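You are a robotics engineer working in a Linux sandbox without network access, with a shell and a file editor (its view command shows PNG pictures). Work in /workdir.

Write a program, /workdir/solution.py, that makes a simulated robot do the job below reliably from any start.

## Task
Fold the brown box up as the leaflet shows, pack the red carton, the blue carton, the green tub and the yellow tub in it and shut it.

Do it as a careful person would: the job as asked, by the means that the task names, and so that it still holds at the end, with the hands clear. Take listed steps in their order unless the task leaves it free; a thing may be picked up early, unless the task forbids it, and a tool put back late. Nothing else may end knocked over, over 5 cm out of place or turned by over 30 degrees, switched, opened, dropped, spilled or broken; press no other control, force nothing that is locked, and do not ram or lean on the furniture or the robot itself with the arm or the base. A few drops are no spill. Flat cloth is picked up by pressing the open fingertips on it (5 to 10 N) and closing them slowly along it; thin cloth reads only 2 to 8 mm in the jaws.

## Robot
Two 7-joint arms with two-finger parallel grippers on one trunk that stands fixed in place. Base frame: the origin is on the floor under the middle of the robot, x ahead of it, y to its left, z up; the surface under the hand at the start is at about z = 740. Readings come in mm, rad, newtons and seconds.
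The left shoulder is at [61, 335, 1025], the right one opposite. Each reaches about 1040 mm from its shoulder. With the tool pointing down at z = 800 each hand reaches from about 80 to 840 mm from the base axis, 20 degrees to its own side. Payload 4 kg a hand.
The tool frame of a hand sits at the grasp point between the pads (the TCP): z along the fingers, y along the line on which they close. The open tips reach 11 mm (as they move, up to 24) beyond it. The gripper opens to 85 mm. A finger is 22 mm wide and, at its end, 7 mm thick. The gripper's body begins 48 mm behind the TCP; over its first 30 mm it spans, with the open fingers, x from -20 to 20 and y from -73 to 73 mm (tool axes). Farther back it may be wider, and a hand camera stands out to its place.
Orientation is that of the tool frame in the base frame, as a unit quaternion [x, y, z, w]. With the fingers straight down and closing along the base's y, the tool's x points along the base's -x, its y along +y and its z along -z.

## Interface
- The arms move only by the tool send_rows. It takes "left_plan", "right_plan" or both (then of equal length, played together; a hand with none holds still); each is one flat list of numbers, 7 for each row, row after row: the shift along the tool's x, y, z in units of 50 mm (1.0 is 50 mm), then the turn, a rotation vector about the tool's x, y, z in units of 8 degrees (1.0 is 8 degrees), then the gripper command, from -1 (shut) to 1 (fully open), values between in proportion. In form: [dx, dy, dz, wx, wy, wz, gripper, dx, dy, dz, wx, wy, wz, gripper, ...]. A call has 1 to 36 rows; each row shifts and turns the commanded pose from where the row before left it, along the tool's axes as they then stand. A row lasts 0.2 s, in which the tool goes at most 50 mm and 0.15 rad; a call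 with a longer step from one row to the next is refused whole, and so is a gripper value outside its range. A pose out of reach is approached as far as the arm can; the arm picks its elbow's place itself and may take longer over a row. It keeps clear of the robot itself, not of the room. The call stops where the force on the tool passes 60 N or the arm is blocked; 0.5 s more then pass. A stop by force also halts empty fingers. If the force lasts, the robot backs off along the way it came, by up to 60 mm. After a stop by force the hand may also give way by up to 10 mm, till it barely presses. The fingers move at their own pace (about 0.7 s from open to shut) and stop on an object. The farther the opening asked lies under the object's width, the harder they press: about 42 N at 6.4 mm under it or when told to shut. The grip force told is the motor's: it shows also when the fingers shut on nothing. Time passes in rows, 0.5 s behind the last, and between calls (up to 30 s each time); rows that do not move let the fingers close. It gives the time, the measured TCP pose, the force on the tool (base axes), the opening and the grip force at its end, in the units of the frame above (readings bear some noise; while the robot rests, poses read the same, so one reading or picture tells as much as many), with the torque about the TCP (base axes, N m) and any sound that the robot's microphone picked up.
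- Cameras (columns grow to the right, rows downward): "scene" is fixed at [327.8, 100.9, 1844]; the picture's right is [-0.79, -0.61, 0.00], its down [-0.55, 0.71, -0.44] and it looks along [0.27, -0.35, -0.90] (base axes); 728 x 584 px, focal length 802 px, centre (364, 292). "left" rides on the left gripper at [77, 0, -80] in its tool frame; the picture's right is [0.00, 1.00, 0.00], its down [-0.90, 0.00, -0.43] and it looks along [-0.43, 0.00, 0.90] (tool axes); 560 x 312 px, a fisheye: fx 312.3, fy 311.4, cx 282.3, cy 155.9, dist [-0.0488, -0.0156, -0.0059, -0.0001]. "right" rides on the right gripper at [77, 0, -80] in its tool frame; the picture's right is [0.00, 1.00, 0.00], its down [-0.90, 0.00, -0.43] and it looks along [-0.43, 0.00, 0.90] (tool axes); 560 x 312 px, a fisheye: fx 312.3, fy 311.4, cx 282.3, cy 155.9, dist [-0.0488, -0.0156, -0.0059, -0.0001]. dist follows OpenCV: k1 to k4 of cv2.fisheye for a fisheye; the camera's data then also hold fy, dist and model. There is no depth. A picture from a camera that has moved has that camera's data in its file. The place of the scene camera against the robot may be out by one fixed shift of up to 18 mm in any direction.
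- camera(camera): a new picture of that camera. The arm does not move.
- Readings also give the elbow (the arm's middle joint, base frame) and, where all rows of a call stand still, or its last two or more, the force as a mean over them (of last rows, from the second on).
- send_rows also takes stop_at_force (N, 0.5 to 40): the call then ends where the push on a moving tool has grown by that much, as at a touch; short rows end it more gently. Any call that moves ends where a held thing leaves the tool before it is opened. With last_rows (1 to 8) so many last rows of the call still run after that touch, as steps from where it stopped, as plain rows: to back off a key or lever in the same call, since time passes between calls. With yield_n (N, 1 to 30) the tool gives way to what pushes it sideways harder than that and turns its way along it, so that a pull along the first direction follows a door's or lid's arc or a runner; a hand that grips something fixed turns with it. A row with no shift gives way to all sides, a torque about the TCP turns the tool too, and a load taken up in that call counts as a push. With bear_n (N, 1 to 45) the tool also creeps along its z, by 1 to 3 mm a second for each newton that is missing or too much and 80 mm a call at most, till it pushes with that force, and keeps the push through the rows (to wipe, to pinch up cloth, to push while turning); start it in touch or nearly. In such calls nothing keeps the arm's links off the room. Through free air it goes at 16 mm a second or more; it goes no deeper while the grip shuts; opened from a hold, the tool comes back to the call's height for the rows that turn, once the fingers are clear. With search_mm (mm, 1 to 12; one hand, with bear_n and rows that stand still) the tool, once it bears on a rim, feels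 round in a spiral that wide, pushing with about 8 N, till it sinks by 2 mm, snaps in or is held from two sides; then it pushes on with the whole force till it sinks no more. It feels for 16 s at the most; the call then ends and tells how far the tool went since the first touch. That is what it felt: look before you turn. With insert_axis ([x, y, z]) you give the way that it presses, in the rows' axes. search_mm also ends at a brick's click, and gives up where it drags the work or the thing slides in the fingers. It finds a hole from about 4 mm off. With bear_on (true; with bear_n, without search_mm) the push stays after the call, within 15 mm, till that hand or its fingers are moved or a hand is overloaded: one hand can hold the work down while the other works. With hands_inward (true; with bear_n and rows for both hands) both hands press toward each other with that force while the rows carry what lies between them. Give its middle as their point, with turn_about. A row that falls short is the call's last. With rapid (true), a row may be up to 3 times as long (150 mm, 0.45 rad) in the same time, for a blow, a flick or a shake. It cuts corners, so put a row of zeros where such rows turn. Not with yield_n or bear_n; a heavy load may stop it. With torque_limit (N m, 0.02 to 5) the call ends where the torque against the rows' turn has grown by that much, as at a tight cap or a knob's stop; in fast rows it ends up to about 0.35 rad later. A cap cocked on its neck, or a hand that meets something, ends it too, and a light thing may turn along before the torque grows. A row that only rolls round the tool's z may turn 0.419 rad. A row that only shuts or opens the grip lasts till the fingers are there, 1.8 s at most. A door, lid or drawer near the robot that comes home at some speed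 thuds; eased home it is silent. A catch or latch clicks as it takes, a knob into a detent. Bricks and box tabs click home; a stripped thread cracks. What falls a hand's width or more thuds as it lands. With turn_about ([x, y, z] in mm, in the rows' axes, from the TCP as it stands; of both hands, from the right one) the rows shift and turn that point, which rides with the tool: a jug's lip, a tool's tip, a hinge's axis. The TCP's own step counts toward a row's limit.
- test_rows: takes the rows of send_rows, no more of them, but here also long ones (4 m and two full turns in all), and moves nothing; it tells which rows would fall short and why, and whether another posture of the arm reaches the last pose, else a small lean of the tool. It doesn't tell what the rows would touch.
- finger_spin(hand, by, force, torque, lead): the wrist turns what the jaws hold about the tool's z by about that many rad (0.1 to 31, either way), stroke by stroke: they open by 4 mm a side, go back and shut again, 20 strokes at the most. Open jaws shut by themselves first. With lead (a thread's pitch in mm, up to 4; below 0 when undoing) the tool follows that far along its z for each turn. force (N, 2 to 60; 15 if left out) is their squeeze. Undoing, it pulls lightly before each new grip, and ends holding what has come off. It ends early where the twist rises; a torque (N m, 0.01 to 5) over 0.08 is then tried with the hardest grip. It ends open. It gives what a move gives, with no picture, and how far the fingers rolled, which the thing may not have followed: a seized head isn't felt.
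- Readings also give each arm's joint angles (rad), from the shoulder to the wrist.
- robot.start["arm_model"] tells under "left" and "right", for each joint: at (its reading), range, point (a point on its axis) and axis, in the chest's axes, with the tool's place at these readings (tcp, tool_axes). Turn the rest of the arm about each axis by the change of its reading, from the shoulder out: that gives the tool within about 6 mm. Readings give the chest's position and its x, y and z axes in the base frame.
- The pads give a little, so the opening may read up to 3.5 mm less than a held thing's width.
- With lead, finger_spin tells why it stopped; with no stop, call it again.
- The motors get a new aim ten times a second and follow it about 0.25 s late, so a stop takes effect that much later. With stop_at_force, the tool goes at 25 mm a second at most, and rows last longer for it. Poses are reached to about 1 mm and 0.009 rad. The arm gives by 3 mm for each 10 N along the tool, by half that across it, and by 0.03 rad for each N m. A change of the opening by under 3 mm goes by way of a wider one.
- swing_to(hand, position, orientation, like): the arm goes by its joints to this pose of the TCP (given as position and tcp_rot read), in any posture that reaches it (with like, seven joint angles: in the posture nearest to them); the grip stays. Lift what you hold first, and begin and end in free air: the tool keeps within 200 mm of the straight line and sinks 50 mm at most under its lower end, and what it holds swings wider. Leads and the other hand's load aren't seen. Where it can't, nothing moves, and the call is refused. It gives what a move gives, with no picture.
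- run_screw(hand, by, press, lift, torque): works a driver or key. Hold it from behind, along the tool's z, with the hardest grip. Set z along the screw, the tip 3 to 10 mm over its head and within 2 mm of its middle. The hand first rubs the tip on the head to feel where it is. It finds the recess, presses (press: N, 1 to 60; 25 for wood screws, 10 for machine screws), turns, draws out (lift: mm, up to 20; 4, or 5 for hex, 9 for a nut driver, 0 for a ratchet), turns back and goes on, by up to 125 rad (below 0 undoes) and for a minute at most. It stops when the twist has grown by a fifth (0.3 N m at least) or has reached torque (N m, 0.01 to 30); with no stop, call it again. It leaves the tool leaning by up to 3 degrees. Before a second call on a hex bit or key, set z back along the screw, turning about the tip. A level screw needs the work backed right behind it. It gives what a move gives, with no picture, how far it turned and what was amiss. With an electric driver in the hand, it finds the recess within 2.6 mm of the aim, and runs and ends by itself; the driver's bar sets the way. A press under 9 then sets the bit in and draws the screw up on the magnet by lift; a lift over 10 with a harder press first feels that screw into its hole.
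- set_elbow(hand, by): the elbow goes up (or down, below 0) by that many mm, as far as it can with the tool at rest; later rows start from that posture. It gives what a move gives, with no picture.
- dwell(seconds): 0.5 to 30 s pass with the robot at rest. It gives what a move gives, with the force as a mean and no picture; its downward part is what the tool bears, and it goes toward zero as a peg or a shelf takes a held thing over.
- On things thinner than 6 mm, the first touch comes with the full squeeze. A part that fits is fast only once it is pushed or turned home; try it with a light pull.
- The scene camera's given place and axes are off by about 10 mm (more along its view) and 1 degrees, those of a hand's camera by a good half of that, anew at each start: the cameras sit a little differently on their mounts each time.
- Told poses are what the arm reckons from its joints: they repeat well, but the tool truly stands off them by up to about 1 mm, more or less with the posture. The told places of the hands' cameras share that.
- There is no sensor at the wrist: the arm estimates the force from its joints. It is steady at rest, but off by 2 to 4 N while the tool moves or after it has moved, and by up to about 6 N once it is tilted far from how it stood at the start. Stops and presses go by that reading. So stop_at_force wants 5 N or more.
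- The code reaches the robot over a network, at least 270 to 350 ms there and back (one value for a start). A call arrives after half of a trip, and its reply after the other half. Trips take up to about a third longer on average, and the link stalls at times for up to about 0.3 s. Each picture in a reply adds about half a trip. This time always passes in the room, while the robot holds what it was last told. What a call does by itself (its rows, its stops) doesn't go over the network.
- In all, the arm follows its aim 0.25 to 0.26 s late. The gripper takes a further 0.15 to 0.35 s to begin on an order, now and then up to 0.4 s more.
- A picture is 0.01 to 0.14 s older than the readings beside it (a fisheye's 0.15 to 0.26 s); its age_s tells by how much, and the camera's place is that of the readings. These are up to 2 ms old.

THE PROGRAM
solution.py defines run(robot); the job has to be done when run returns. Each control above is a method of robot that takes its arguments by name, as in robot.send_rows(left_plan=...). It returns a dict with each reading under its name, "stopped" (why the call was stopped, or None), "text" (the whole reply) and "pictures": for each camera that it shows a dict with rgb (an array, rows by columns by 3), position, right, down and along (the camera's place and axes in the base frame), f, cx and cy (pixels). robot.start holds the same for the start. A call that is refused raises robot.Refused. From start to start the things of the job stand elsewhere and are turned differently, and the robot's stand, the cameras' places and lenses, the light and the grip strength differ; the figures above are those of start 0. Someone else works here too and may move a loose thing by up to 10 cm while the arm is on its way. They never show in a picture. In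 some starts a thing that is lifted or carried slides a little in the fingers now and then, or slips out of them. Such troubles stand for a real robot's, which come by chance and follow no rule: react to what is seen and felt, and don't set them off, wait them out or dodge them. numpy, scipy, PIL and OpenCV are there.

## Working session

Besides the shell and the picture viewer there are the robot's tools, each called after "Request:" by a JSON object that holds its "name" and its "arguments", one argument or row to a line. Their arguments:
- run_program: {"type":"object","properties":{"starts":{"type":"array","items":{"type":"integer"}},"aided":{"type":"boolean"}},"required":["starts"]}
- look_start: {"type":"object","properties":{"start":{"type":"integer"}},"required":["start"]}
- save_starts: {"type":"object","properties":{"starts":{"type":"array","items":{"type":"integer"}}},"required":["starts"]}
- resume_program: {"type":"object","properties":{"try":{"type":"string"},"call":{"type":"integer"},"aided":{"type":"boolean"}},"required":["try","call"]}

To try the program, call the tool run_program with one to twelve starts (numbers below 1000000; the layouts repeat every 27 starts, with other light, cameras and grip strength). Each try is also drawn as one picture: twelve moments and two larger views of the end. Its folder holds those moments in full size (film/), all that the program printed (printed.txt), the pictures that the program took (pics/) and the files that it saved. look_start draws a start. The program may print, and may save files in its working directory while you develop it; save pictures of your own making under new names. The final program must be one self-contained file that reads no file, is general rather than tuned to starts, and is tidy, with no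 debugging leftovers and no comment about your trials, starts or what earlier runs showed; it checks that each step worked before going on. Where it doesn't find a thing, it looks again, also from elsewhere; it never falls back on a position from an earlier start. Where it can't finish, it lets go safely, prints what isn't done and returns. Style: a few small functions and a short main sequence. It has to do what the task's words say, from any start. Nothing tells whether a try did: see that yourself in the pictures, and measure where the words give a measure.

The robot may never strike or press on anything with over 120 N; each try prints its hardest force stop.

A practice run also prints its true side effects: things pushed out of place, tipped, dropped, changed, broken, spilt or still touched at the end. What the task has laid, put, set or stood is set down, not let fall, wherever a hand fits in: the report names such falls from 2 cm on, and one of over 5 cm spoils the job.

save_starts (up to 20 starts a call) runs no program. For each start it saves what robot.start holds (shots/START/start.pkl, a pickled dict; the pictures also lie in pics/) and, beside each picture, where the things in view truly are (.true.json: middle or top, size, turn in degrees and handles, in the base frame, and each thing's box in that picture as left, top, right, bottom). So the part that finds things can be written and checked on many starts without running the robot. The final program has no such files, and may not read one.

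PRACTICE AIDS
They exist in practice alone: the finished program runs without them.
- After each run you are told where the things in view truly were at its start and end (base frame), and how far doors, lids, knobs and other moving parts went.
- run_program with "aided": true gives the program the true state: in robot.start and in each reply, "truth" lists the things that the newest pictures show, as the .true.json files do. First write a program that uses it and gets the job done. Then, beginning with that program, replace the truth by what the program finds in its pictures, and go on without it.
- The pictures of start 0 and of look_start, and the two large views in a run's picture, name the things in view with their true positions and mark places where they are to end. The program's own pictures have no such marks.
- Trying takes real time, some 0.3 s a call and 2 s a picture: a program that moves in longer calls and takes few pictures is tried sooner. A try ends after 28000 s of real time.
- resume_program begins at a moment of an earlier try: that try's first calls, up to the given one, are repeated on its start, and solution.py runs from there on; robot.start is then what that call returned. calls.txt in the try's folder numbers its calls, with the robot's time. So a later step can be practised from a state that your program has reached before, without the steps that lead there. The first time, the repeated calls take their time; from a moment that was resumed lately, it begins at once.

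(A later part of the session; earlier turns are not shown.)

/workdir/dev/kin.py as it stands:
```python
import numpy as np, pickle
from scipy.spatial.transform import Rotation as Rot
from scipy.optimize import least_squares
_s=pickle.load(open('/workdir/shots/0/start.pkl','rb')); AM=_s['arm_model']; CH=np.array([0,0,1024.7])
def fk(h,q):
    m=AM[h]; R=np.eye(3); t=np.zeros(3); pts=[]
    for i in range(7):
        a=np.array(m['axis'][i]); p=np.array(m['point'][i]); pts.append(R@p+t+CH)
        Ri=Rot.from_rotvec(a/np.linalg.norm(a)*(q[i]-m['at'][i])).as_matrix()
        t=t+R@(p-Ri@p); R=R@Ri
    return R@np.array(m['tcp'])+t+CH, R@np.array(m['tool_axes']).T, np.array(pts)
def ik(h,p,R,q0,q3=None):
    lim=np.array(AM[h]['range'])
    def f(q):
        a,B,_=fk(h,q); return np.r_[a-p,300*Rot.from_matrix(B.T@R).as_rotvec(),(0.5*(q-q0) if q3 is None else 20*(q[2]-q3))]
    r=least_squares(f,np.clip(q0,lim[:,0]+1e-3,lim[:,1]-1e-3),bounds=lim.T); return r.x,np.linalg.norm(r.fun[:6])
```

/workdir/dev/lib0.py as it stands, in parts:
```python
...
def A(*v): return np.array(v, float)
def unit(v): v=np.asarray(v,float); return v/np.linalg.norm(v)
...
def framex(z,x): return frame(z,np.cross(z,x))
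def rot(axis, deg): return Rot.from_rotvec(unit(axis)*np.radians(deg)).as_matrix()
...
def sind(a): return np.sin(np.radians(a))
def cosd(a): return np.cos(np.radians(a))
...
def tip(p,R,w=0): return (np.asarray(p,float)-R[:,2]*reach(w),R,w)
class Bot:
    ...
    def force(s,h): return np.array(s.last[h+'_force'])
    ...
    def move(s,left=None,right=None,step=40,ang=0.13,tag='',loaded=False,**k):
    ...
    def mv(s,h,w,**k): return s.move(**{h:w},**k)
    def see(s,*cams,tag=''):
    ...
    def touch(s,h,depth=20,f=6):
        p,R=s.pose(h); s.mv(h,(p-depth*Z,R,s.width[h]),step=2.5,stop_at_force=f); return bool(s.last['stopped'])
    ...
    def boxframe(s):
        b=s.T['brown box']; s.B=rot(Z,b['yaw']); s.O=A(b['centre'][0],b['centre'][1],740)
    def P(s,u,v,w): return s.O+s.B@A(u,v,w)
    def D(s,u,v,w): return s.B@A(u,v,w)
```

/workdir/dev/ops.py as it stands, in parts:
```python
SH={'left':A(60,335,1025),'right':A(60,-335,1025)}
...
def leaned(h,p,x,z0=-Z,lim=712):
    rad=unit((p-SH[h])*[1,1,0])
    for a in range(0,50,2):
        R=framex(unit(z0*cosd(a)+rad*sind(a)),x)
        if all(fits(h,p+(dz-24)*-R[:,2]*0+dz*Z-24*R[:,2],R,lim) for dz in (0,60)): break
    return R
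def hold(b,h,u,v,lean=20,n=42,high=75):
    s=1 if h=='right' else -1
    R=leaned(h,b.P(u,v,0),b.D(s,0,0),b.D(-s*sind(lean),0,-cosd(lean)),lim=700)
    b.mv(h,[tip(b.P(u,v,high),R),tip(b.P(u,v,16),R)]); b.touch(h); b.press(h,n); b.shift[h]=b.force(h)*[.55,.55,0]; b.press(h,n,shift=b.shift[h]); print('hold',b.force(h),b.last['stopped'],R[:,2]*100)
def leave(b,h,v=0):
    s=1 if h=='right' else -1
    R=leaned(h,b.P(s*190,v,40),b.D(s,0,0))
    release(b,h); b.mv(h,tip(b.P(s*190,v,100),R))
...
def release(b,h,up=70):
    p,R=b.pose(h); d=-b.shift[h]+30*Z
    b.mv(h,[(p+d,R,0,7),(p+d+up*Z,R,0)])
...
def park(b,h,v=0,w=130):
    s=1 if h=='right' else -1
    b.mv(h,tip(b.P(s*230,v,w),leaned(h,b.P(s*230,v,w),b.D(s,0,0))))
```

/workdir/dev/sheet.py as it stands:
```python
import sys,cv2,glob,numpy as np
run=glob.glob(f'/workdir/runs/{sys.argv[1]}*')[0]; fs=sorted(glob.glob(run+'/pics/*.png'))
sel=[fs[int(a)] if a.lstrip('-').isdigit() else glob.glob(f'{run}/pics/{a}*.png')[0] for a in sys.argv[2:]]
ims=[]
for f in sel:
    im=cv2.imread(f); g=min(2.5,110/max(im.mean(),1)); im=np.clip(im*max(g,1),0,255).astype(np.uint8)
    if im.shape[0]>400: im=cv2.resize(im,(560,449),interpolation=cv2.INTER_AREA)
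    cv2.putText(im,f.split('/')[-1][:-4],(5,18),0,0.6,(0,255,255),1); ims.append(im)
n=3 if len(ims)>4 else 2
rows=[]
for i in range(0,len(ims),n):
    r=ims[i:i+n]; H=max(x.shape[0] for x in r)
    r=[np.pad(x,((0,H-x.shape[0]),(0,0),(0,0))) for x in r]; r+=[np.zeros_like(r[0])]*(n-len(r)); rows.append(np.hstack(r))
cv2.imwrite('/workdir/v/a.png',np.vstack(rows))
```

Request:
{"name": "resume_program", "arguments": {
  "try": "035_start0",
  "call": 120,
  "aided": true
}}

```text
start 0: the program ran to its end; ended at 408 s after 59 calls; force stops 0; side effects: ox box is still touched; picture: runs/038_start0/film.png
truly, at the start (base frame, mm): brown box middle [587.0, -235.0, 741.0], turned -82.0 degrees; red carton middle [726.0, 82.0, 756.0], turned -54.0 degrees; brown box inside top [589.0, -235.0, 743.0], turned -82.0 degrees; blue carton middle [640.0, -41.0, 756.0], turned 77.0 degrees; green tub middle [454.0, -489.0, 756.0], turned 27.0 degrees; yellow tub middle [631.0, -500.0, 756.0], turned 78.0 degrees; brown box right front ear middle [499.0, -368.0, 741.0], turned to -0.0 degrees (shut 90.0, open 0.0); brown box right side middle [605.0, -353.0, 741.0], turned to 0.0 degrees (shut 90.0, open 0.0); pivot pin middle [707.0, 462.0, 749.0], turned -90.0 degrees; brown box front wall middle [484.0, -250.0, 741.0], turned to -0.0 degrees (shut 90.0, open 0.0); brown box wall top middle [458.0, -254.0, 741.0], turned to -0.0 degrees (shut 90.0, open 0.0); brown box inner wall middle [433.0, -258.0, 741.0], turned to 0.0 degrees (shut 90.0, open 0.0); ball knob middle [715.0, 392.0, 754.0], turned -90.0 degrees; brown box right back ear middle [707.0, -337.0, 741.0], turned to 0.0 degrees (shut 90.0, open 0.0); red lever middle [775.0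, 517.0, 756.0], turned -93.0 degrees; brown box back wall middle [690.0, -220.0, 741.0], turned to -0.0 degrees (shut 90.0, open 0.0)
truly, at the end (base frame, mm): brown box middle [494.0, -173.0, 741.0], turned -88.0 degrees; red carton middle [660.0, -641.0, 756.0], turned -90.0 degrees; brown box inside top [496.0, -173.0, 743.0], turned -88.0 degrees; blue carton middle [532.0, -621.0, 756.0], turned 0.0 degrees; green tub middle [454.0, -489.0, 756.0], turned 27.0 degrees; brown box left side middle [491.0, -77.0, 764.0], turned to 90.6 degrees (shut 90.0, open 0.0); brown box left back ear middle [571.0, -100.0, 764.0], turned to 86.5 degrees (shut 90.0, open 0.0); brown box back wall middle [598.0, -170.0, 741.0], turned to 0.1 degrees (shut 90.0, open 0.0); brown box inner wall middle [419.0, -175.0, 764.0], turned to 87.8 degrees (shut 90.0, open 0.0); brown box wall top middle [416.0, -176.0, 786.0], turned to 91.3 degrees (shut 90.0, open 0.0); brown box front wall middle [412.0, -176.0, 764.0], turned to 89.4 degrees (shut 90.0, open 0.0); brown box right back ear middle [577.0, -241.0, 764.0], turned to 83.7 degrees (shut 90.0, open 0.0); brown box right side middle [497.0, -269.0, 764.0], turned to 90.6 degrees (shut 90.0, open 0.0); brown box lid flap middle [770.0, -164.0, 759.0], turned to 100.1 degrees (shut 90.0, open 0.0); brown box lid middle [697.0, -166.0, 742.0], turned to -0.1 degrees (shut 90.0, open 0.0); brown box left lid wing middle [697.0, -69.0, 758.0], turned to 71.2 degrees (shut 90.0, open 0.0)
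truly, parts that move: brown box right front ear turns from 90 (shut) to 0 (open) degrees: -0 at the start, -0 to 89.6 on the way, 89.6 at the end; brown box right side turns from 90 (shut) to 0 (open) degrees: 0 at the start, 0 to 90.7 on the way, 90.6 at the end; brown box front wall turns from 90 (shut) to 0 (open) degrees: -0 at the start, -0 to 89.4 on the way, 89.4 at the end; brown box wall top turns from 90 (shut) to 0 (open) degrees: -0 at the start, -0 to 91.4 on the way, 91.3 at the end; brown box inner wall turns from 90 (shut) to 0 (open) degrees: 0 at the start, 0 to 87.8 on the way, 87.8 at the end; brown box right back ear turns from 90 (shut) to 0 (open) degrees: 0 at the start, 0 to 83.8 on the way, 83.7 at the end; brown box back wall turns from 90 (shut) to 0 (open) degrees: -0 at the start, -0.1 to 0.4 on the way, 0.1 at the end; brown box left side turns from 90 (shut) to 0 (open) degrees: 90.7 at the start, 90.6 to 90.7 on the way, 90.6 at the end
#121  seen: f_wall=89 i_wall=88 lb_ear=87 lf_ear=90 l_side=91 rb_ear=84 r_side=91 w_top=91 ([494.0, -180.0, 741.0], -85.0, 0)
hold [-1.4  0.5 29.2] None [  8.5 -37.5 -92.3]
#128  seen:  ([497.0, -182.0, 742.0], -85.0, 0)
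#132 t=306.2 crease Fl[-1  2 32] | r e[ 0.3 -0.7  0.6] 0d w0 Fr[0 0 0] 
#133  seen:  ([497.0, -182.0, 742.0], -85.0, 0)
#135  seen:  ([498.0, -182.0, 742.0], -85.0, 0)
#139 t=332.4 crease Fl[-5  2 32] | r e[0.7 0.5 6. ] 0d w0 Fr[-1  1  7] 
#140  seen: l_flap=172 ([492.0, -175.0, 742.0], -87.0, 0)
#142  seen: l_flap=100 ([492.0, -175.0, 742.0], -87.0, 0)
hold [-1.   1.  29.3] None [ -3.   34.1 -94. ]
#151  seen:  ([494.0, -174.0, 742.0], -87.0, 0)
#155 t=368.8 crease | l e[ 1.2 -6.8 11.6] 1d w0 Fl[ 2 -4 12] Fr[-1  0 30] 
#156  seen: ll_wing=139 ([495.0, -173.0, 742.0], -88.0, 0)
#158  seen: ll_wing=71 ([495.0, -173.0, 742.0], -88.0, 0)
#161  seen:  ([494.0, -172.0, 742.0], -88.0, 0)
hold [-1.3 -1.  28.5] None [  1.8 -34.2 -94. ]
#166  seen:  ([495.0, -173.0, 741.0], -88.0, 0)
#167 t=390.8 bite Fl[-1  0 30] | r e[ 5.6 -1.3  2.8] 1d w0 Fr[10  1  1] 
#168  seen: l_flap=122 ([494.0, -173.0, 741.0], -88.0, 0)
#169 t=393.5 lid up Fl[-1  0 30] | r e[ 0.5 -1.3 -0.4] 0d w0 Fr[0 1 0] 
#170  seen: l_flap=100 ([494.0, -173.0, 741.0], -88.0, 0)
#171 t=396.2 lid up Fl[-1 -1 29] | r e[ 0.5 -1.2 -0.3] 0d w0 Fr[ 0  2 -1] 
#172  seen:  ([494.0, -173.0, 741.0], -88.0, 0)
#173 t=399.3 lid up Fl[ 0 -1 29] | r e[ 0.5 -1.4  1.1] 0d w0 Fr[1 1 0] 
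#174  seen: rf_ear=90 ([494.0, -173.0, 741.0], -88.0, 0)
#175 t=402.8 lid up Fl[-1 -2 29] | r e[ 1.  -0.8  0.6] 0d w0 Fr[0 2 0] 
#176  seen:  ([494.0, -173.0, 741.0], -88.0, 0)
#178  seen:  ([494.0, -173.0, 741.0], -88.0, 0)
#179  seen:  ([494.0, -173.0, 741.0], -88.0, 0)
```

```bash
cd /workdir; cat runs/038_start0/printed.txt | head -30
```

```text
#121  seen: f_wall=89 i_wall=88 lb_ear=87 lf_ear=90 l_side=91 rb_ear=84 r_side=91 w_top=91 ([494.0, -180.0, 741.0], -85.0, 0)
hold [-1.4  0.5 29.2] None [  8.5 -37.5 -92.3]
#128  seen:  ([497.0, -182.0, 742.0], -85.0, 0)
#132 t=306.2 crease Fl[-1  2 32] | r e[ 0.3 -0.7  0.6] 0d w0 Fr[0 0 0] 
#133  seen:  ([497.0, -182.0, 742.0], -85.0, 0)
#135  seen:  ([498.0, -182.0, 742.0], -85.0, 0)
#139 t=332.4 crease Fl[-5  2 32] | r e[0.7 0.5 6. ] 0d w0 Fr[-1  1  7] 
#140  seen: l_flap=172 ([492.0, -175.0, 742.0], -87.0, 0)
#142  seen: l_flap=100 ([492.0, -175.0, 742.0], -87.0, 0)
hold [-1.   1.  29.3] None [ -3.   34.1 -94. ]
#151  seen:  ([494.0, -174.0, 742.0], -87.0, 0)
#155 t=368.8 crease | l e[ 1.2 -6.8 11.6] 1d w0 Fl[ 2 -4 12] Fr[-1  0 30] 
#156  seen: ll_wing=139 ([495.0, -173.0, 742.0], -88.0, 0)
#158  seen: ll_wing=71 ([495.0, -173.0, 742.0], -88.0, 0)
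#161  seen:  ([494.0, -172.0, 742.0], -88.0, 0)
hold [-1.3 -1.  28.5] None [  1.8 -34.2 -94. ]
#166  seen:  ([495.0, -173.0, 741.0], -88.0, 0)
#167 t=390.8 bite Fl[-1  0 30] | r e[ 5.6 -1.3  2.8] 1d w0 Fr[10  1  1] 
#168  seen: l_flap=122 ([494.0, -173.0, 741.0], -88.0, 0)
#169 t=393.5 lid up Fl[-1  0 30] | r e[ 0.5 -1.3 -0.4] 0d w0 Fr[0 1 0] 
#170  seen: l_flap=100 ([494.0, -173.0, 741.0], -88.0, 0)
#171 t=396.2 lid up Fl[-1 -1 29] | r e[ 0.5 -1.2 -0.3] 0d w0 Fr[ 0  2 -1] 
#172  seen:  ([494.0, -173.0, 741.0], -88.0, 0)
#173 t=399.3 lid up Fl[ 0 -1 29] | r e[ 0.5 -1.4  1.1] 0d w0 Fr[1 1 0] 
#174  seen: rf_ear=90 ([494.0, -173.0, 741.0], -88.0, 0)
#175 t=402.8 lid up Fl[-1 -2 29] | r e[ 1.  -0.8  0.6] 0d w0 Fr[0 2 0] 
#176  seen:  ([494.0, -173.0, 741.0], -88.0, 0)
#178  seen:  ([494.0, -173.0, 741.0], -88.0, 0)
#179  seen:  ([494.0, -173.0, 741.0], -88.0, 0)
```

```bash
cd /workdir; ls runs/038_start0/pics/*.png | xargs -n1 basename | tr '\n' ' '; python dev/sheet.py 038 3 4 5 6 10 12 13 14 -1
```

```text
158_left.png 159_left.png 165_scene.png 166_right.png 172_right.png 174_right.png 180_right.png 182_right.png 191_scene.png 192_left.png 197_left.png 199_left.png 203_scene.png 208_scene.png 210_right.png 212_right.png 214_right.png 216_right.png 218_right.png 220_right.png 222_scene.png 
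```

View /workdir/v/a.png

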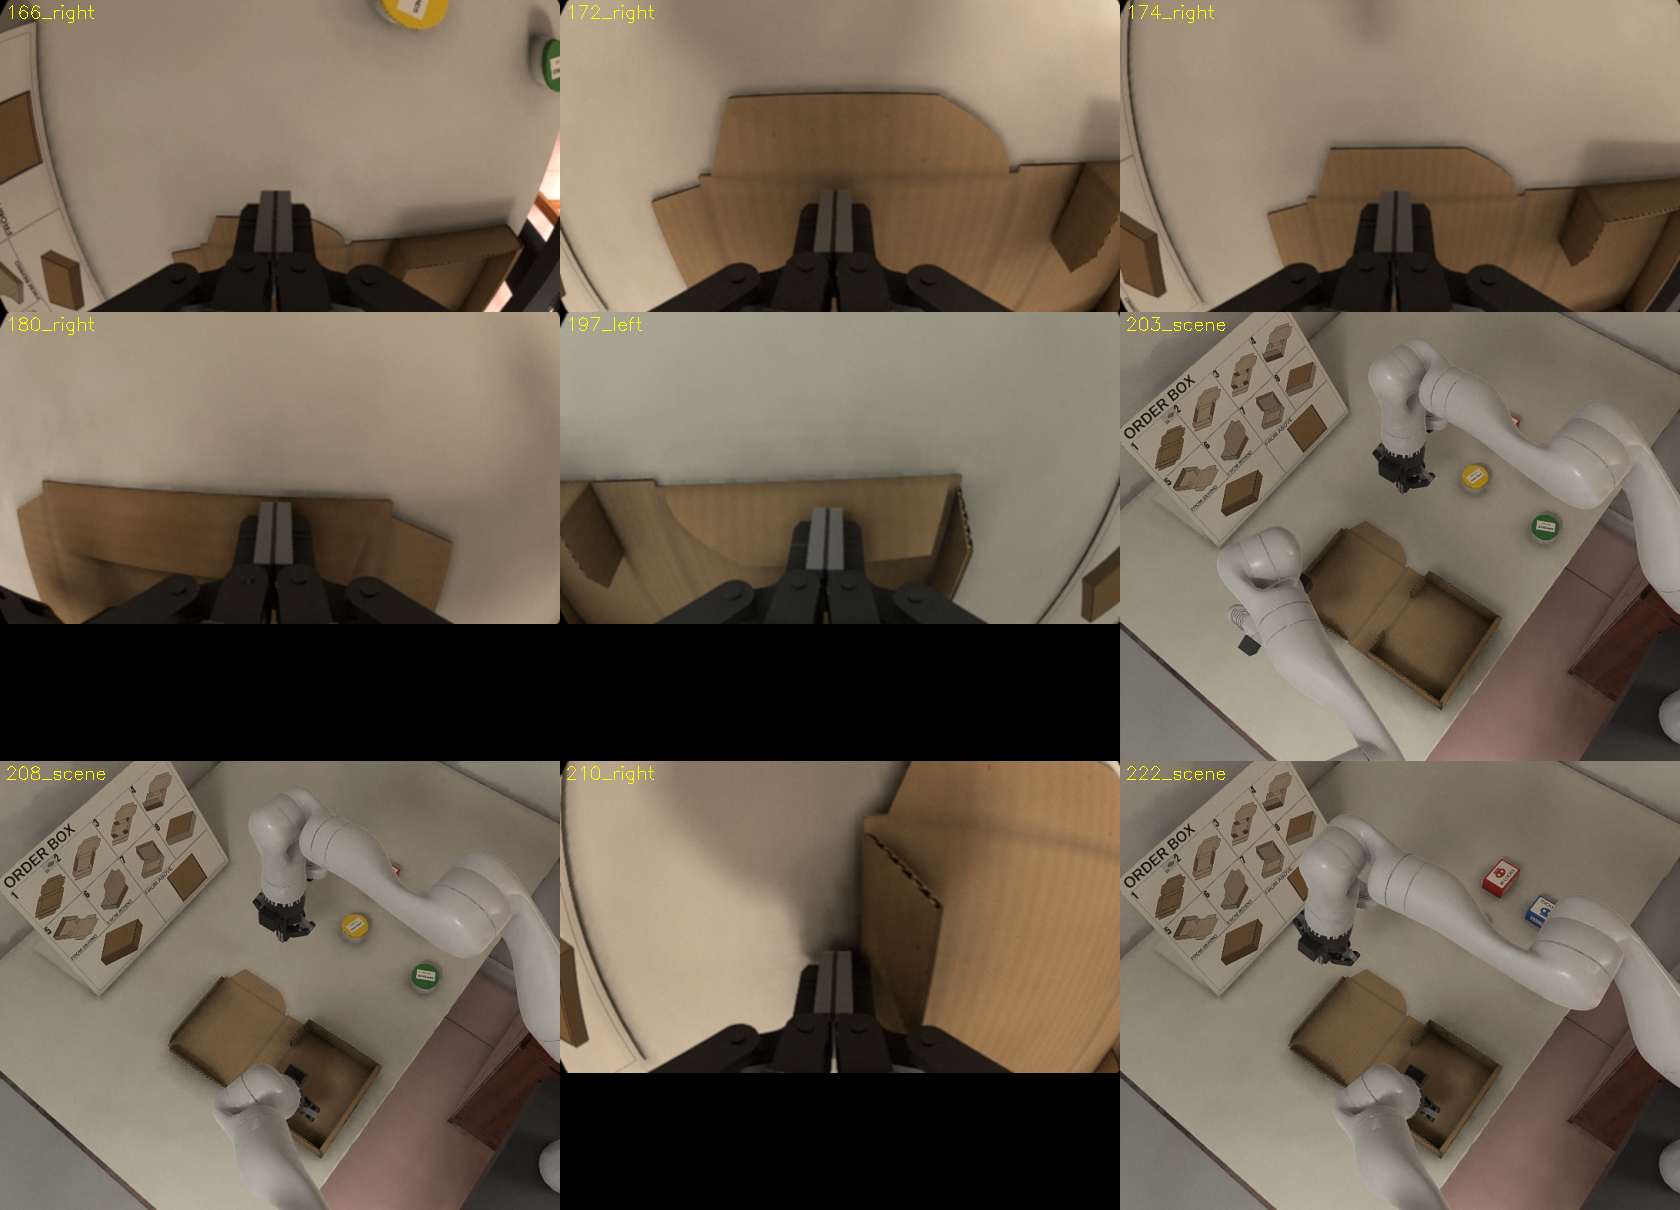

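```bash
cd /workdir/dev; cat >> ops.py <<'EOF'
def crease_dbg(b,h,hinge,out,L,top,pre=13,dwell=3):
    o=b.D(*out,0); H=b.P(*hinge,0)
    R=leaned(h,H+(L+18)*o,o)
    def at(r,w,k=0): return tip(H+r*o+(w+z0)*Z+11*R[:,0],R)
    z0=0; b.mv(h,[at(L+6,70),at(L+6,9)],tag='near'); b.touch(h)
    z0=b.pose(h)[0][2]-at(L+6,0)[0][2]; print('z0',z0,b.force(h),b.last['stopped'],R[:,2]*100); b.see(h)
    b.mv(h,[at(L-pre,0)+(3,)]*3,tag='bite'); b.see(h)
    b.mv(h,[at((L-pre)*cosd(a),L*sind(a))+(2.5,) for a in (8,16,24,32)],tag='lift',loaded=True); b.see(h)
    way=[at(L+3,L*sind(32))+(8,),at(L+6,2,1)+(10,)]
    way+=[at((L-8)*cosd(a),L*sind(a)-9,1)+(5,) for a in (20,35,50,65,80)]
    r=L-12
    arc=lambda a: at(r*cosd(a)+1.5*sind(a),1.5+r*sind(a)-1.5*cosd(a),1)
    way+=[arc(a)+(6,) for a in list(range(95,top,15))+[top]*dwell]
    b.mv(h,way,tag='crease',loaded=True); b.see(h)
    b.mv(h,[arc(a) for a in range(top-20,89,-20)]+[at(25,r,1),at(30,75,1)],step=14,loaded=True); b.see(h)
def raise_lid(b,h='right',u=35,side=45,top=95):
    def at(psi,g,back=0,r=196):
        fold=A(u,81.5+r*cosd(psi),1.5+r*sind(psi)); phi=100+psi
        d=A(0,cosd(phi),sind(phi)); n=A(0,-sind(phi),cosd(phi))
        z=-d*cosd(side)-X*sind(side); x=-d*-sind(side)*1-X*cosd(side)
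        R=framex(b.D(*z),b.D(*x))
        return (b.P(*(fold+(30+back)*d)),R,g)
    b.mv(h,[at(0,45,70,198),at(0,45,0,198)+(12,),at(0,45,0,198),at(0,0,0,198)],tag='grasp flap'); b.see(h)
    b.mv(h,[at(a,0)+(20,) for a in (10,20,30,45)],tag='raise',loaded=True); b.see(h)
    b.mv(h,[at(a,0)+(20,) for a in [60,75,85]+[top]*20],tag='raise',loaded=True); b.see(h,'scene')
    b.mv(h,[at(a,0)+(20,) for a in (80,70,60)]+[at(60,45),at(60,45,50)],tag='let go',loaded=True); b.see(h,'scene')
def pack(b,name,u,v):
    for k in range(2):
        t=b.T[name]; c=A(*t['centre'][:2],740)
        rad=unit((c-SH['right'])*[1,1,0])
        axes=[rot(Z,t['yaw']+a)@X for a in ((0,180) if 'carton' in name else ())] or [rad]
        x=max(axes,key=lambda a:a@(rad-Y))
        R=framex(-Z,x)
        b.move(right=[tip(c+110*Z,R,85),tip(c+70*Z,R,85)]); b.see('right')
    t=b.T[name]; c=A(*t['centre'][:2],740); p=c+32*Z
    b.move(right=[(p,R,85,12),(p,R,85),(p,R,30)],tag='grip'); w=b.last['right_grip_width']
    R2=framex(-Z,b.D(1,0,0) if 'carton' in name else b.D(0,1,0)); q=b.P(u,v,35)
    b.move(right=[(p+80*Z,R,30,20),(q+80*Z,R2,30),(q+10*Z,R2,30,15),(q,R2,30,4),(q,R2,30)],tag='down'); b.see('right')
    b.move(right=[(q,R2,w+9),(q+90*Z,R2,w+9,20)]); b.see('right'); print(name,b.B.T@(A(*b.T[name]['centre'])-b.O))
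def lidpt(al,be,r,off=1.5):
    t=al+be; return A(81.5+45*cosd(al)+r*cosd(t)+off*sind(t),1.5+45*sind(al)+r*sind(t)-off*cosd(t))
def close_lid(b,h='right',u=0):
    al,be=b.T['back wall']['now'],b.T['lid']['now']; print('rest',al,be)
    def at(v,w):
        p=b.P(u,v,w); return tip(p+11*b.D(0,1,0),framex(-Z,b.D(0,1,0)))
    f=lidpt(al,be,153); way=[at(f[0]+20,230),at(f[0]+20,f[1]-22)]
    def pose(t):
        k=(t-al-be)/(180-al-be); a=al+(90-al)*k; return a,t-a
    for t in (al+be+5,70,80):
        if t>al+be: f=lidpt(*pose(t),153); way+=[at(f[0],f[1]-22)+(15,)]
    b.mv(h,way,tag='close'); b.see(h,'scene')
    for ts in ((90,100,110,120),(130,140,150),(157,163),(168,172),(176,180),(182,182,182,182,182,182,182,182)):
        b.mv(h,[at(*lidpt(*pose(t),130))+(12,) for t in ts],tag=f'close {ts[-1]}',loaded=True); b.see(h,'scene')
    p=lidpt(90,90,130)
    b.mv(h,[at(p[0],p[1]+10)+(3,),at(p[0],p[1]+80)],tag='off',loaded=True); b.see(h,'scene')
EOF
cat > e12.py <<'EOF'
def run(robot):
    b=Bot(robot,160); b.quiet=True
    b.see('scene'); b.boxframe()
    hold(b,'left',-35,205,n=32); park(b,'right',200); b.see('scene','right'); b.boxframe(); crease_dbg(b,'right',(92.5,215),(1,0),36.5,150)
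    park(b,'right',200); release(b,'left',40)
    hold(b,'left',-30,0,n=30,high=90); b.see('scene'); b.boxframe(); raise_lid(b); park(b,'right',-20,200); leave(b,'left',-20); b.see('scene'); b.boxframe()
EOF
cat lib0.py ops.py e12.py > ../solution.py; sed -n 156,163p ../runs/038_start0/calls.txt
cat > /tmp/t.py <<'EOF'
import sys; sys.path.insert(0,'/workdir/dev')
from kin import *
exec(open('/workdir/dev/lib0.py').read())
B=rot(Z,-88); O=A(494,-173,740)
for side in (35,45,55):
  for sx in (1,-1):
    q=np.array([-0.12,0.58,0.12,1.58,-0.09,0.99,-1.19]); print(side,sx)
    for psi in (0,20,40,60,80,95):
        r=196;u=35
        fold=A(u,81.5+r*cosd(psi),1.5+r*sind(psi)); phi=100+psi
        d=A(0,cosd(phi),sind(phi)); z=-d*cosd(side)-X*sind(side); x=sx*(d*sind(side)-X*cosd(side))
        R=framex(B@z,B@x); p=O+B@(fold+30*d)
        q,e=ik('right',p,R,q); print(psi,np.round(q*57.3),round(e,1),fk('right',q)[2][3],p-310*R[:,2])
print(np.array(AM['right']['range'])*57.3)
EOF
python /tmp/t.py
```

```text
156 369.1 s camera
157 372.0 s send_rows
158 372.3 s camera
159 374.6 s send_rows
160 377.0 s send_rows
161 377.4 s camera
162 380.0 s send_rows
163 382.1 s send_rows
35 1
0 [-18.  77. -47.  48.  11.  57.  96.] 0.0 [ 445.8 -466.7 1122.7] [ 729.5 -377.7 1021.1]
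20 [-31.  67. -54.  78.  15.  27. 101.] 0.0 [ 387.8 -533.2 1193.2] [ 625.1 -381.4 1054.4]
40 [-41.  63. -58. 103.  22.  -3. 107.] 0.0 [ 337.  -579.6 1220. ] [ 515.6 -385.2 1050. ]
60 [-47.  66. -58. 122.  30. -33. 119.] 0.0 [ 314.  -615.8 1200.8] [ 414.2 -388.7 1008.4]
80 [-51.  80. -53. 134.  46. -57. 139.] 0.0 [ 313.7 -657.  1101.4] [ 333.1 -391.6  934.5]
95 [-55.  94. -45. 135.  68. -65. 152.] 0.0 [ 296.7 -677.   997.6] [ 291.7 -393.   863.3]
35 -1
0 [ -9.  71. -13.  48. -28.  60. -66.] 0.0 [ 451.1 -395.1 1165.8] [ 729.5 -377.7 1021.1]
20 [-21.  59. -30.  79. -31.  29. -45.] 0.0 [ 391.2 -464.6 1246.7] [ 625.1 -381.4 1054.4]
40 [-42.  64. -60. 103. -16.  -3. -34.] 0.0 [ 336.7 -586.2 1211.7] [ 515.6 -385.2 1050. ]
60 [-52.  78. -72. 122.   5. -28. -27.] 0.0 [ 302.6 -661.6 1116.3] [ 414.2 -388.7 1008.4]
80 [-59.  97. -70. 134.  30. -42. -14.] 0.0 [ 265.1 -694.8  979.5] [ 333.1 -391.6  934.5]
95 [-68. 114. -63. 135.  57. -37.  -9.] 0.0 [ 198.3 -692.8  862.2] [ 291.7 -393.   863.3]
45 1
0 [-21.  82. -50.  42.   4.  62. 105.] 0.0 [ 446.4 -485.1 1086.5] [ 737.  -418.9  986.9]
20 [-34.  74. -59.  73.   7.  35. 115.] 0.0 [ 389.7 -563.4 1143. ] [ 643.9 -422.1 1024.4]
40 [-46.  75. -69.  96.  15.  11. 125.] 0.0 [ 332.7 -629.3 1139.8] [ 543.6 -425.6 1027.7]
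60 [-56.  82. -73. 114.  27.  -9. 136.] 0.0 [ 284.3 -680.5 1088.4] [ 448.2 -429.   996.5]
80 [-64.  97. -73. 126.  45. -20. 149.] 0.0 [ 234.2 -710.9  983. ] [ 369.3 -431.7  934.5]
95 [-73. 116. -73. 129.  66. -13. 157.] 0.0 [ 160.8 -698.6  848.2] [ 326.7 -433.2  872.3]
45 -1
0 [-13.  76. -18.  43. -32.  66. -61.] 0.0 [ 456.3 -427.  1128. ] [ 737.  -418.9  986.9]
20 [-25.  64. -32.  73. -36.  39. -36.] 0.0 [ 400.8 -493.1 1210.1] [ 643.9 -422.1 1024.4]
40 [-44.  69. -60.  96. -29.  12. -15.] 0.0 [ 336.6 -608.  1177.5] [ 543.6 -425.6 1027.7]
60 [-57.  87. -78. 114. -11.  -8.  -3.] 0.0 [ 280.3 -687.3 1056.6] [ 448.2 -429.   996.5]
80 [-66. 106. -81. 126.   8. -14.  11.] 0.0 [ 216.1 -705.   914. ] [ 369.3 -431.7  934.5]
95 [-75. 123. -78. 129.  22.  -6.  23.] 0.0 [ 143.  -678.2  803.2] [ 326.7 -433.2  872.3]
55 1
0 [ -12.   69.   -3.   85.  -90.   55. -175.] 136.5 [ 442.  -418.2 1177.6] [ 745.4 -453.3  946.2]
20 [  -7.   63.    9.   82.  -90.   68. -175.] 56.7 [ 432.6 -381.7 1213.3] [ 665.8 -456.1  988.5]
40 [  -9.   57.    8.   89.  -91.   71. -163.] 0.0 [ 406.1 -390.9 1256.2] [ 576.5 -459.2 1001.1]
60 [ -13.   53.    7.  106. -101.   79. -128.] 0.0 [ 388.2 -409.9 1275.7] [ 488.3 -462.3  982.3]
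80 [ -18.   58.    5.  119. -103.   93.  -94.] 0.0 [ 398.2 -443.5 1248. ] [ 411.9 -465.   934.5]
95 [-22.  66.   3. 123. -97. 103. -69.] 0.0 [ 416.4 -476.8 1193.6] [ 367.9 -466.5  883. ]
55 -1
0 [-16.  83. -21.  35. -36.  74. -58.] 0.0 [ 460.4 -447.9 1078.7] [ 745.4 -453.3  946.2]
20 [-26.  71. -33.  65. -39.  52. -31.] 0.0 [ 413.1 -509.2 1167.5] [ 665.8 -456.1  988.5]
40 [-41.  70. -52.  87. -41.  32.  -4.] 0.0 [ 351.4 -595.2 1172.7] [ 576.5 -459.2 1001.1]
60 [-56.  84. -73. 105. -32.  13.  17.] 0.0 [ 284.5 -682.6 1074.6] [ 488.3 -462.3  982.3]
80 [-66. 102. -80. 117. -19.   6.  34.] 0.0 [ 218.3 -711.9  945.4] [ 411.9 -465.   934.5]
95 [-73. 114. -79. 121.  -8.  10.  46.] 0.0 [ 163.2 -703.5  860.2] [ 367.9 -466.5  883. ]
[[-175.  175.]
 [-126.  126.]
 [-175.  175.]
 [   2.  145.]
 [-175.  175.]
 [-117.  117.]
 [-175.  175.]]
```

```bash
cd /workdir/dev; python - <<'EOF'
s=open('ops.py').read()
s=s.replace("side=45,top=95","side=40,top=95").replace("b.mv(h,[at(0,45,70,198),","b.mv(h,[tip(b.P(120,230,130),framex(-Z,b.D(0,1,0))),at(0,45,70,198),")
open('ops.py','w').write(s)
EOF
cat lib0.py ops.py e12.py > ../solution.py
```

```text
(no output)
```

Request:
{"name": "resume_program", "arguments": {
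  "try": "038_start0",
  "call": 160,
  "aided": true
}}

```text
start 0: the program ran to its end; ended at 461 s after 40 calls; force stops 0; side effects: none; picture: runs/039_start0/film.png
truly, at the start (base frame, mm): brown box middle [587.0, -235.0, 741.0], turned -82.0 degrees; red carton middle [726.0, 82.0, 756.0], turned -54.0 degrees; brown box inside top [589.0, -235.0, 743.0], turned -82.0 degrees; blue carton middle [640.0, -41.0, 756.0], turned 77.0 degrees; green tub middle [454.0, -489.0, 756.0], turned 27.0 degrees; yellow tub middle [631.0, -500.0, 756.0], turned 78.0 degrees; brown box right front ear middle [499.0, -368.0, 741.0], turned to -0.0 degrees (shut 90.0, open 0.0); brown box right side middle [605.0, -353.0, 741.0], turned to 0.0 degrees (shut 90.0, open 0.0); pivot pin middle [707.0, 462.0, 749.0], turned -90.0 degrees; brown box front wall middle [484.0, -250.0, 741.0], turned to -0.0 degrees (shut 90.0, open 0.0); brown box wall top middle [458.0, -254.0, 741.0], turned to -0.0 degrees (shut 90.0, open 0.0); brown box inner wall middle [433.0, -258.0, 741.0], turned to 0.0 degrees (shut 90.0, open 0.0); ball knob middle [715.0, 392.0, 754.0], turned -90.0 degrees; brown box right back ear middle [707.0, -337.0, 741.0], turned to 0.0 degrees (shut 90.0, open 0.0); red lever middle [775.0, 517.0, 756.0], turned -93.0 degrees; brown box back wall middle [690.0, -220.0, 741.0], turned to -0.0 degrees (shut 90.0, open 0.0)
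truly, at the end (base frame, mm): brown box middle [496.0, -173.0, 741.0], turned -88.0 degrees; red carton middle [660.0, -641.0, 756.0], turned -90.0 degrees; brown box inside top [498.0, -173.0, 743.0], turned -88.0 degrees; blue carton middle [532.0, -621.0, 756.0], turned 0.0 degrees; green tub middle [454.0, -489.0, 756.0], turned 27.0 degrees; yellow tub middle [631.0, -500.0, 756.0], turned 78.0 degrees; brown box left side middle [493.0, -77.0, 764.0], turned to 90.6 degrees (shut 90.0, open 0.0); brown box left front ear middle [415.0, -109.0, 764.0], turned to 89.6 degrees (shut 90.0, open 0.0); brown box left back ear middle [573.0, -100.0, 764.0], turned to 86.7 degrees (shut 90.0, open 0.0); brown box left lid wing middle [660.0, -70.0, 832.0], turned to 70.5 degrees (shut 90.0, open 0.0); brown box wall top middle [418.0, -176.0, 786.0], turned to 91.3 degrees (shut 90.0, open 0.0); brown box inner wall middle [421.0, -176.0, 764.0], turned to 87.8 degrees (shut 90.0, open 0.0); brown box front wall middle [414.0, -176.0, 764.0], turned to 89.4 degrees (shut 90.0, open 0.0); brown box right side middle [500.0, -270.0, 764.0], turned to 90.0 degrees (shut 90.0, open 0.0); brown box back wall middle [596.0, -170.0, 755.0], turned to 35.5 degrees (shut 90.0, open 0.0); brown box right lid wing middle [667.0, -264.0, 832.0], turned to 73.0 degrees (shut 90.0, open 0.0)
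truly, parts that move: brown box right front ear turns from 90 (shut) to 0 (open) degrees: -0 at the start, -0 to -0 on the way, -0 at the end; brown box right side turns from 90 (shut) to 0 (open) degrees: 0 at the start, 0 to 90.7 on the way, 90 at the end; brown box front wall turns from 90 (shut) to 0 (open) degrees: -0 at the start, -0 to 89.4 on the way, 89.4 at the end; brown box wall top turns from 90 (shut) to 0 (open) degrees: -0 at the start, -0 to 91.4 on the way, 91.3 at the end; brown box inner wall turns from 90 (shut) to 0 (open) degrees: 0 at the start, 0 to 87.8 on the way, 87.8 at the end; brown box right back ear turns from 90 (shut) to 0 (open) degrees: 0 at the start, 0 to 85.4 on the way, 85.4 at the end; brown box back wall turns from 90 (shut) to 0 (open) degrees: -0 at the start, -0.2 to 81.9 on the way, 35.5 at the end; brown box left side turns from 90 (shut) to 0 (open) degrees: 90.7 at the start, 90.6 to 90.7 on the way, 90.6 at the end
#161  seen: lb_ear=86 lf_ear=90 ll_wing=71 l_side=91 l_flap=100 rb_ear=84 r_side=91 ([494.0, -172.0, 742.0], -88.0, 0)
hold [-0.3 -0.7 28.2] None [  9.4 -39.3 -91.5]
#168  seen: i_wall=88 ([497.0, -174.0, 742.0], -88.0, 0)
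#169 t=390.6 near Fl[-1  0 31] | r e[0.  0.  0.2] 0d w0 Fr[-1  1  0] 
z0 -0.10000000000002274 [-0.3  1.1  1.9] stopped in row 7 (right hand): the force on the tool changed by as much as was asked; the commanded pose now lies on the row's line, as far along as the tool got [   0.    0. -100.]
#171  seen:  ([497.0, -174.0, 742.0], -88.0, 0)
#172 t=396.0 bite Fl[-1  0 32] | r e[  1.  -11.8   0.1] 1d w0 Fr[  2 -11   1] 
#173  seen:  ([497.0, -174.0, 742.0], -88.0, 0)
#174 t=399.3 lift Fl[-1  0 32] | r e[  0.8 -10.4  -0.8] 1d w0 Fr[  2 -10   0] 
#175  seen: rl_wing=30 ([497.0, -174.0, 742.0], -88.0, 0)
#176 t=406.0 crease Fl[-1 -1 32] | r e[ 1.7 -1.2  3.6] 0d w0 Fr[-1  0  4] 
#177  seen: rl_wing=138 ([497.0, -174.0, 742.0], -88.0, 0)
#179  seen: rl_wing=73 ([497.0, -174.0, 742.0], -88.0, 0)
hold [ 0.7 -0.2 28. ] None [  1.2 -34.2 -94. ]
#186  seen: f_wall=89 w_top=91 ([496.0, -174.0, 741.0], -88.0, 0)
#187 t=431.2 grasp flap Fl[ 0  0 29] | r e[-0.   0.   0.2] 0d w3 Fr[1 2 0] 
#188  seen:  ([496.0, -174.0, 741.0], -88.0, 0)
#189 t=434.3 raise Fl[ 0  0 29] | r e[-0.  -0.  -0.2] 1d w3 Fr[ 0  3 -3] 
#190  seen: b_wall=30 _lid=20 l_flap=96 ([496.0, -174.0, 741.0], -88.0, 0)
#191 t=441.4 raise Fl[ 0  1 29] | r e[ 0.4 -0.8  1.2] 0d w3 Fr[ 0 -1 -4] 
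#193  seen: b_wall=82 lb_ear=89 _lid=16 ([496.0, -174.0, 741.0], -88.0, 0)
#194 t=445.8 let go Fl[ 0  1 30] | r e[-0.2 -0.6  1.2] 0d w45 Fr[-1  1 -1] 
#196  seen: b_wall=36 lb_ear=87 l_flap=98 rb_ear=85 ([497.0, -174.0, 741.0], -88.0, 0)
#200  seen:  ([496.0, -173.0, 741.0], -88.0, 0)
```

```bash
cd /workdir; ls runs/039_start0/pics/*.png | xargs -n1 basename | tr '\n' ' '
```

```text
205_scene.png 211_scene.png 212_right.png 215_right.png 217_right.png 219_right.png 221_right.png 224_right.png 231_scene.png 233_right.png 235_right.png 237_right.png 238_scene.png 240_right.png 241_scene.png 245_scene.png 
```

```bash
cd /workdir/dev; cat > e13.py <<'EOF'
def run(robot):
    b=Bot(robot,200); b.quiet=True
    b.see('scene'); b.boxframe()
    b.mv('right',[tip(b.P(260,-20,200),framex(-Z,b.D(0,1,0))),tip(b.P(330,50,220),framex(-Z,b.D(1,0,0)))]); b.see('right','scene')
    for n,u,v in (('red carton',-39,33),('blue carton',39,33),('green tub',-39,-24),('yellow tub',39,-24)): pack(b,n,u,v)
    b.mv('right',[tip(b.P(0,0,240),framex(-Z,b.D(0,1,0))),tip(b.P(0,150,240),framex(-Z,b.D(0,1,0)))]); b.see('right','scene'); b.boxframe()
    close_lid(b)
    b.r.dwell(seconds=10); park(b,'right',0,200); b.shown={}; b.see('scene')
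EOF
cat lib0.py ops.py e13.py > ../solution.py
```

```text
(no output)
```

Request:
{"name": "resume_program", "arguments": {
  "try": "039_start0",
  "call": 200,
  "aided": true
}}

```text
start 0: the program crashed; ended at 493 s after 21 calls; force stops 0; side effects: none; picture: runs/040_start0/film.png
truly, at the start (base frame, mm): brown box middle [587.0, -235.0, 741.0], turned -82.0 degrees; red carton middle [726.0, 82.0, 756.0], turned -54.0 degrees; brown box inside top [589.0, -235.0, 743.0], turned -82.0 degrees; blue carton middle [640.0, -41.0, 756.0], turned 77.0 degrees; green tub middle [454.0, -489.0, 756.0], turned 27.0 degrees; yellow tub middle [631.0, -500.0, 756.0], turned 78.0 degrees; brown box right front ear middle [499.0, -368.0, 741.0], turned to -0.0 degrees (shut 90.0, open 0.0); brown box right side middle [605.0, -353.0, 741.0], turned to 0.0 degrees (shut 90.0, open 0.0); pivot pin middle [707.0, 462.0, 749.0], turned -90.0 degrees; brown box front wall middle [484.0, -250.0, 741.0], turned to -0.0 degrees (shut 90.0, open 0.0); brown box wall top middle [458.0, -254.0, 741.0], turned to -0.0 degrees (shut 90.0, open 0.0); brown box inner wall middle [433.0, -258.0, 741.0], turned to 0.0 degrees (shut 90.0, open 0.0); ball knob middle [715.0, 392.0, 754.0], turned -90.0 degrees; brown box right back ear middle [707.0, -337.0, 741.0], turned to 0.0 degrees (shut 90.0, open 0.0); red lever middle [775.0, 517.0, 756.0], turned -93.0 degrees; brown box back wall middle [690.0, -220.0, 741.0], turned to -0.0 degrees (shut 90.0, open 0.0)
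truly, at the end (base frame, mm): brown box middle [496.0, -173.0, 741.0], turned -88.0 degrees; red carton middle [527.0, -132.0, 759.0], turned -88.0 degrees; brown box inside top [498.0, -173.0, 743.0], turned -88.0 degrees; blue carton middle [532.0, -621.0, 756.0], turned 0.0 degrees; green tub middle [454.0, -489.0, 756.0], turned 27.0 degrees; yellow tub middle [631.0, -500.0, 756.0], turned 78.0 degrees; brown box left side middle [493.0, -77.0, 764.0], turned to 90.6 degrees (shut 90.0, open 0.0); brown box left back ear middle [573.0, -100.0, 764.0], turned to 86.7 degrees (shut 90.0, open 0.0); brown box left lid wing middle [660.0, -70.0, 832.0], turned to 70.5 degrees (shut 90.0, open 0.0); brown box wall top middle [418.0, -176.0, 786.0], turned to 91.3 degrees (shut 90.0, open 0.0); brown box inner wall middle [421.0, -176.0, 764.0], turned to 87.8 degrees (shut 90.0, open 0.0); brown box front wall middle [414.0, -176.0, 764.0], turned to 89.4 degrees (shut 90.0, open 0.0); brown box right side middle [500.0, -270.0, 764.0], turned to 90.0 degrees (shut 90.0, open 0.0); brown box back wall middle [596.0, -170.0, 755.0], turned to 35.5 degrees (shut 90.0, open 0.0); brown box right lid wing middle [667.0, -264.0, 832.0], turned to 73.0 degrees (shut 90.0, open 0.0); brown box right back ear middle [579.0, -241.0, 764.0], turned to 85.4 degrees (shut 90.0, open 0.0)
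truly, parts that move: brown box right front ear turns from 90 (shut) to 0 (open) degrees: -0 at the start, -0 to 89.6 on the way, 89.6 at the end; brown box right side turns from 90 (shut) to 0 (open) degrees: 0 at the start, 0 to 90.6 on the way, 90 at the end; brown box front wall turns from 90 (shut) to 0 (open) degrees: -0 at the start, -0 to 89.4 on the way, 89.4 at the end; brown box wall top turns from 90 (shut) to 0 (open) degrees: -0 at the start, -0 to 91.3 on the way, 91.3 at the end; brown box inner wall turns from 90 (shut) to 0 (open) degrees: 0 at the start, 0 to 87.8 on the way, 87.8 at the end; brown box right back ear turns from 90 (shut) to 0 (open) degrees: 0 at the start, 0 to 89 on the way, 85.4 at the end; brown box back wall turns from 90 (shut) to 0 (open) degrees: -0 at the start, -0.2 to 81.9 on the way, 35.5 at the end; brown box left lid wing turns from 90 (shut) to 0 (open) degrees: 71.2 at the start, 70.5 to 71.2 on the way, 70.5 at the end
n: _lid=5 ([496.0, -173.0, 741.0], -88.0, 0)
#206  seen:  ([496.0, -173.0, 741.0], -88.0, 0)
#208  seen:  ([496.0, -173.0, 741.0], -88.0, 0)
#209 t=474.8 grip | r e[-0.9  0.2 -1.7] 0d w50 Fr[0 1 1] 
#210 t=481.2 down | r e[ 1.2 -0.1  1.8] 0d w50 Fr[0 1 1] 
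#211  seen: rf_ear=90 ([496.0, -173.0, 741.0], -88.0, 0)
#213  seen:  ([496.0, -173.0, 741.0], -88.0, 0)
red carton [-39.9  32.4  19. ]
#214 t=487.4  | r e[ -0.7 142.2  42.1] 26d w85 Fr[0 1 0] right hand out of reach, : row 10 (row 10: joint 5, 7 at its end (1 is at the shoulder); short by 30.0 mm and 0.105 rad)
#215  seen:  ([496.0, -173.0, 741.0], -88.0, 0)
#216 t=488.9  | r e[ -0.7 142.4  42.2] 26d w85 Fr[0 1 0] right hand out of reach, : row 1 (row 1: joint 5, 7 at its end (1 is at the shoulder); short by 36.0 mm and 0.122 rad)
#217  seen:  ([496.0, -173.0, 741.0], -88.0, 0)
#218 t=490.4 grip | r e[ -0.7 142.5  90.5] 26d w85 Fr[0 1 0] right hand out of reach, : row 1 (row 1: joint 5, 7 at its end (1 is at the shoulder); short by 11.0 mm and 0.035 rad)
#219 t=491.9 down | r e[   1.  -267.8   87.5] 62d w30 Fr[0 1 0] right hand out of reach, : row 1 (row 1: joint 5, 7 at its end (1 is at the shoulder); short by 18.0 mm and 0.052 rad)
#220  seen:  ([496.0, -173.0, 741.0], -88.0, 0)
Traceback (most recent call last):
  File "solution.py", line 280, in run
    for n,u,v in (('red carton',-39,33),('blue carton',39,33),('green tub',-39,-24),('yellow tub',39,-24)): pack(b,n,u,v)
                                                                                                            ~~~~^^^^^^^^^
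  File "solution.py", line 259, in pack
    b.move(right=[(q,R2,w+9),(q+90*Z,R2,w+9,20)]); b.see('right'); print(name,b.B.T@(A(*b.T[name]['centre'])-b.O))
    ~~~~~~^^^^^^^^^^^^^^^^^^^^^^^^^^^^^^^^^^^^^^^
  File "solution.py", line 45, in move
    s.last=s.r.send_rows(**{h+'_plan':[float(x) for r in rows[h][i:i+36] for x in r] for h in rows},**k); s.n+=1
           ~~~~~~~~~~~~~^^^^^^^^^^^^^^^^^^^^^^^^^^^^^^^^^^^^^^^^^^^^^^^^^^^^^^^^^^^^^^^^^^^^^^^^^^^^^^^^
Refused: 1.204705882352941 is not a number from -1 to 1
```

```bash
cd /workdir; ls runs/040_start0/pics/*.png | xargs -n1 basename | tr '\n' ' '
```

```text
249_scene.png 250_scene.png 252_right.png 253_scene.png 255_right.png 257_right.png 260_right.png 262_right.png 264_right.png 266_right.png 270_right.png 
```

```bash
cd /workdir/dev; sed -i 's/x=max(axes,key=lambda a:a@(rad-Y))/x=max(axes,key=lambda a:a@(rad-0.3*Y))/' ops.py; cat lib0.py ops.py e13.py > ../solution.py
```

```text
(no output)
```

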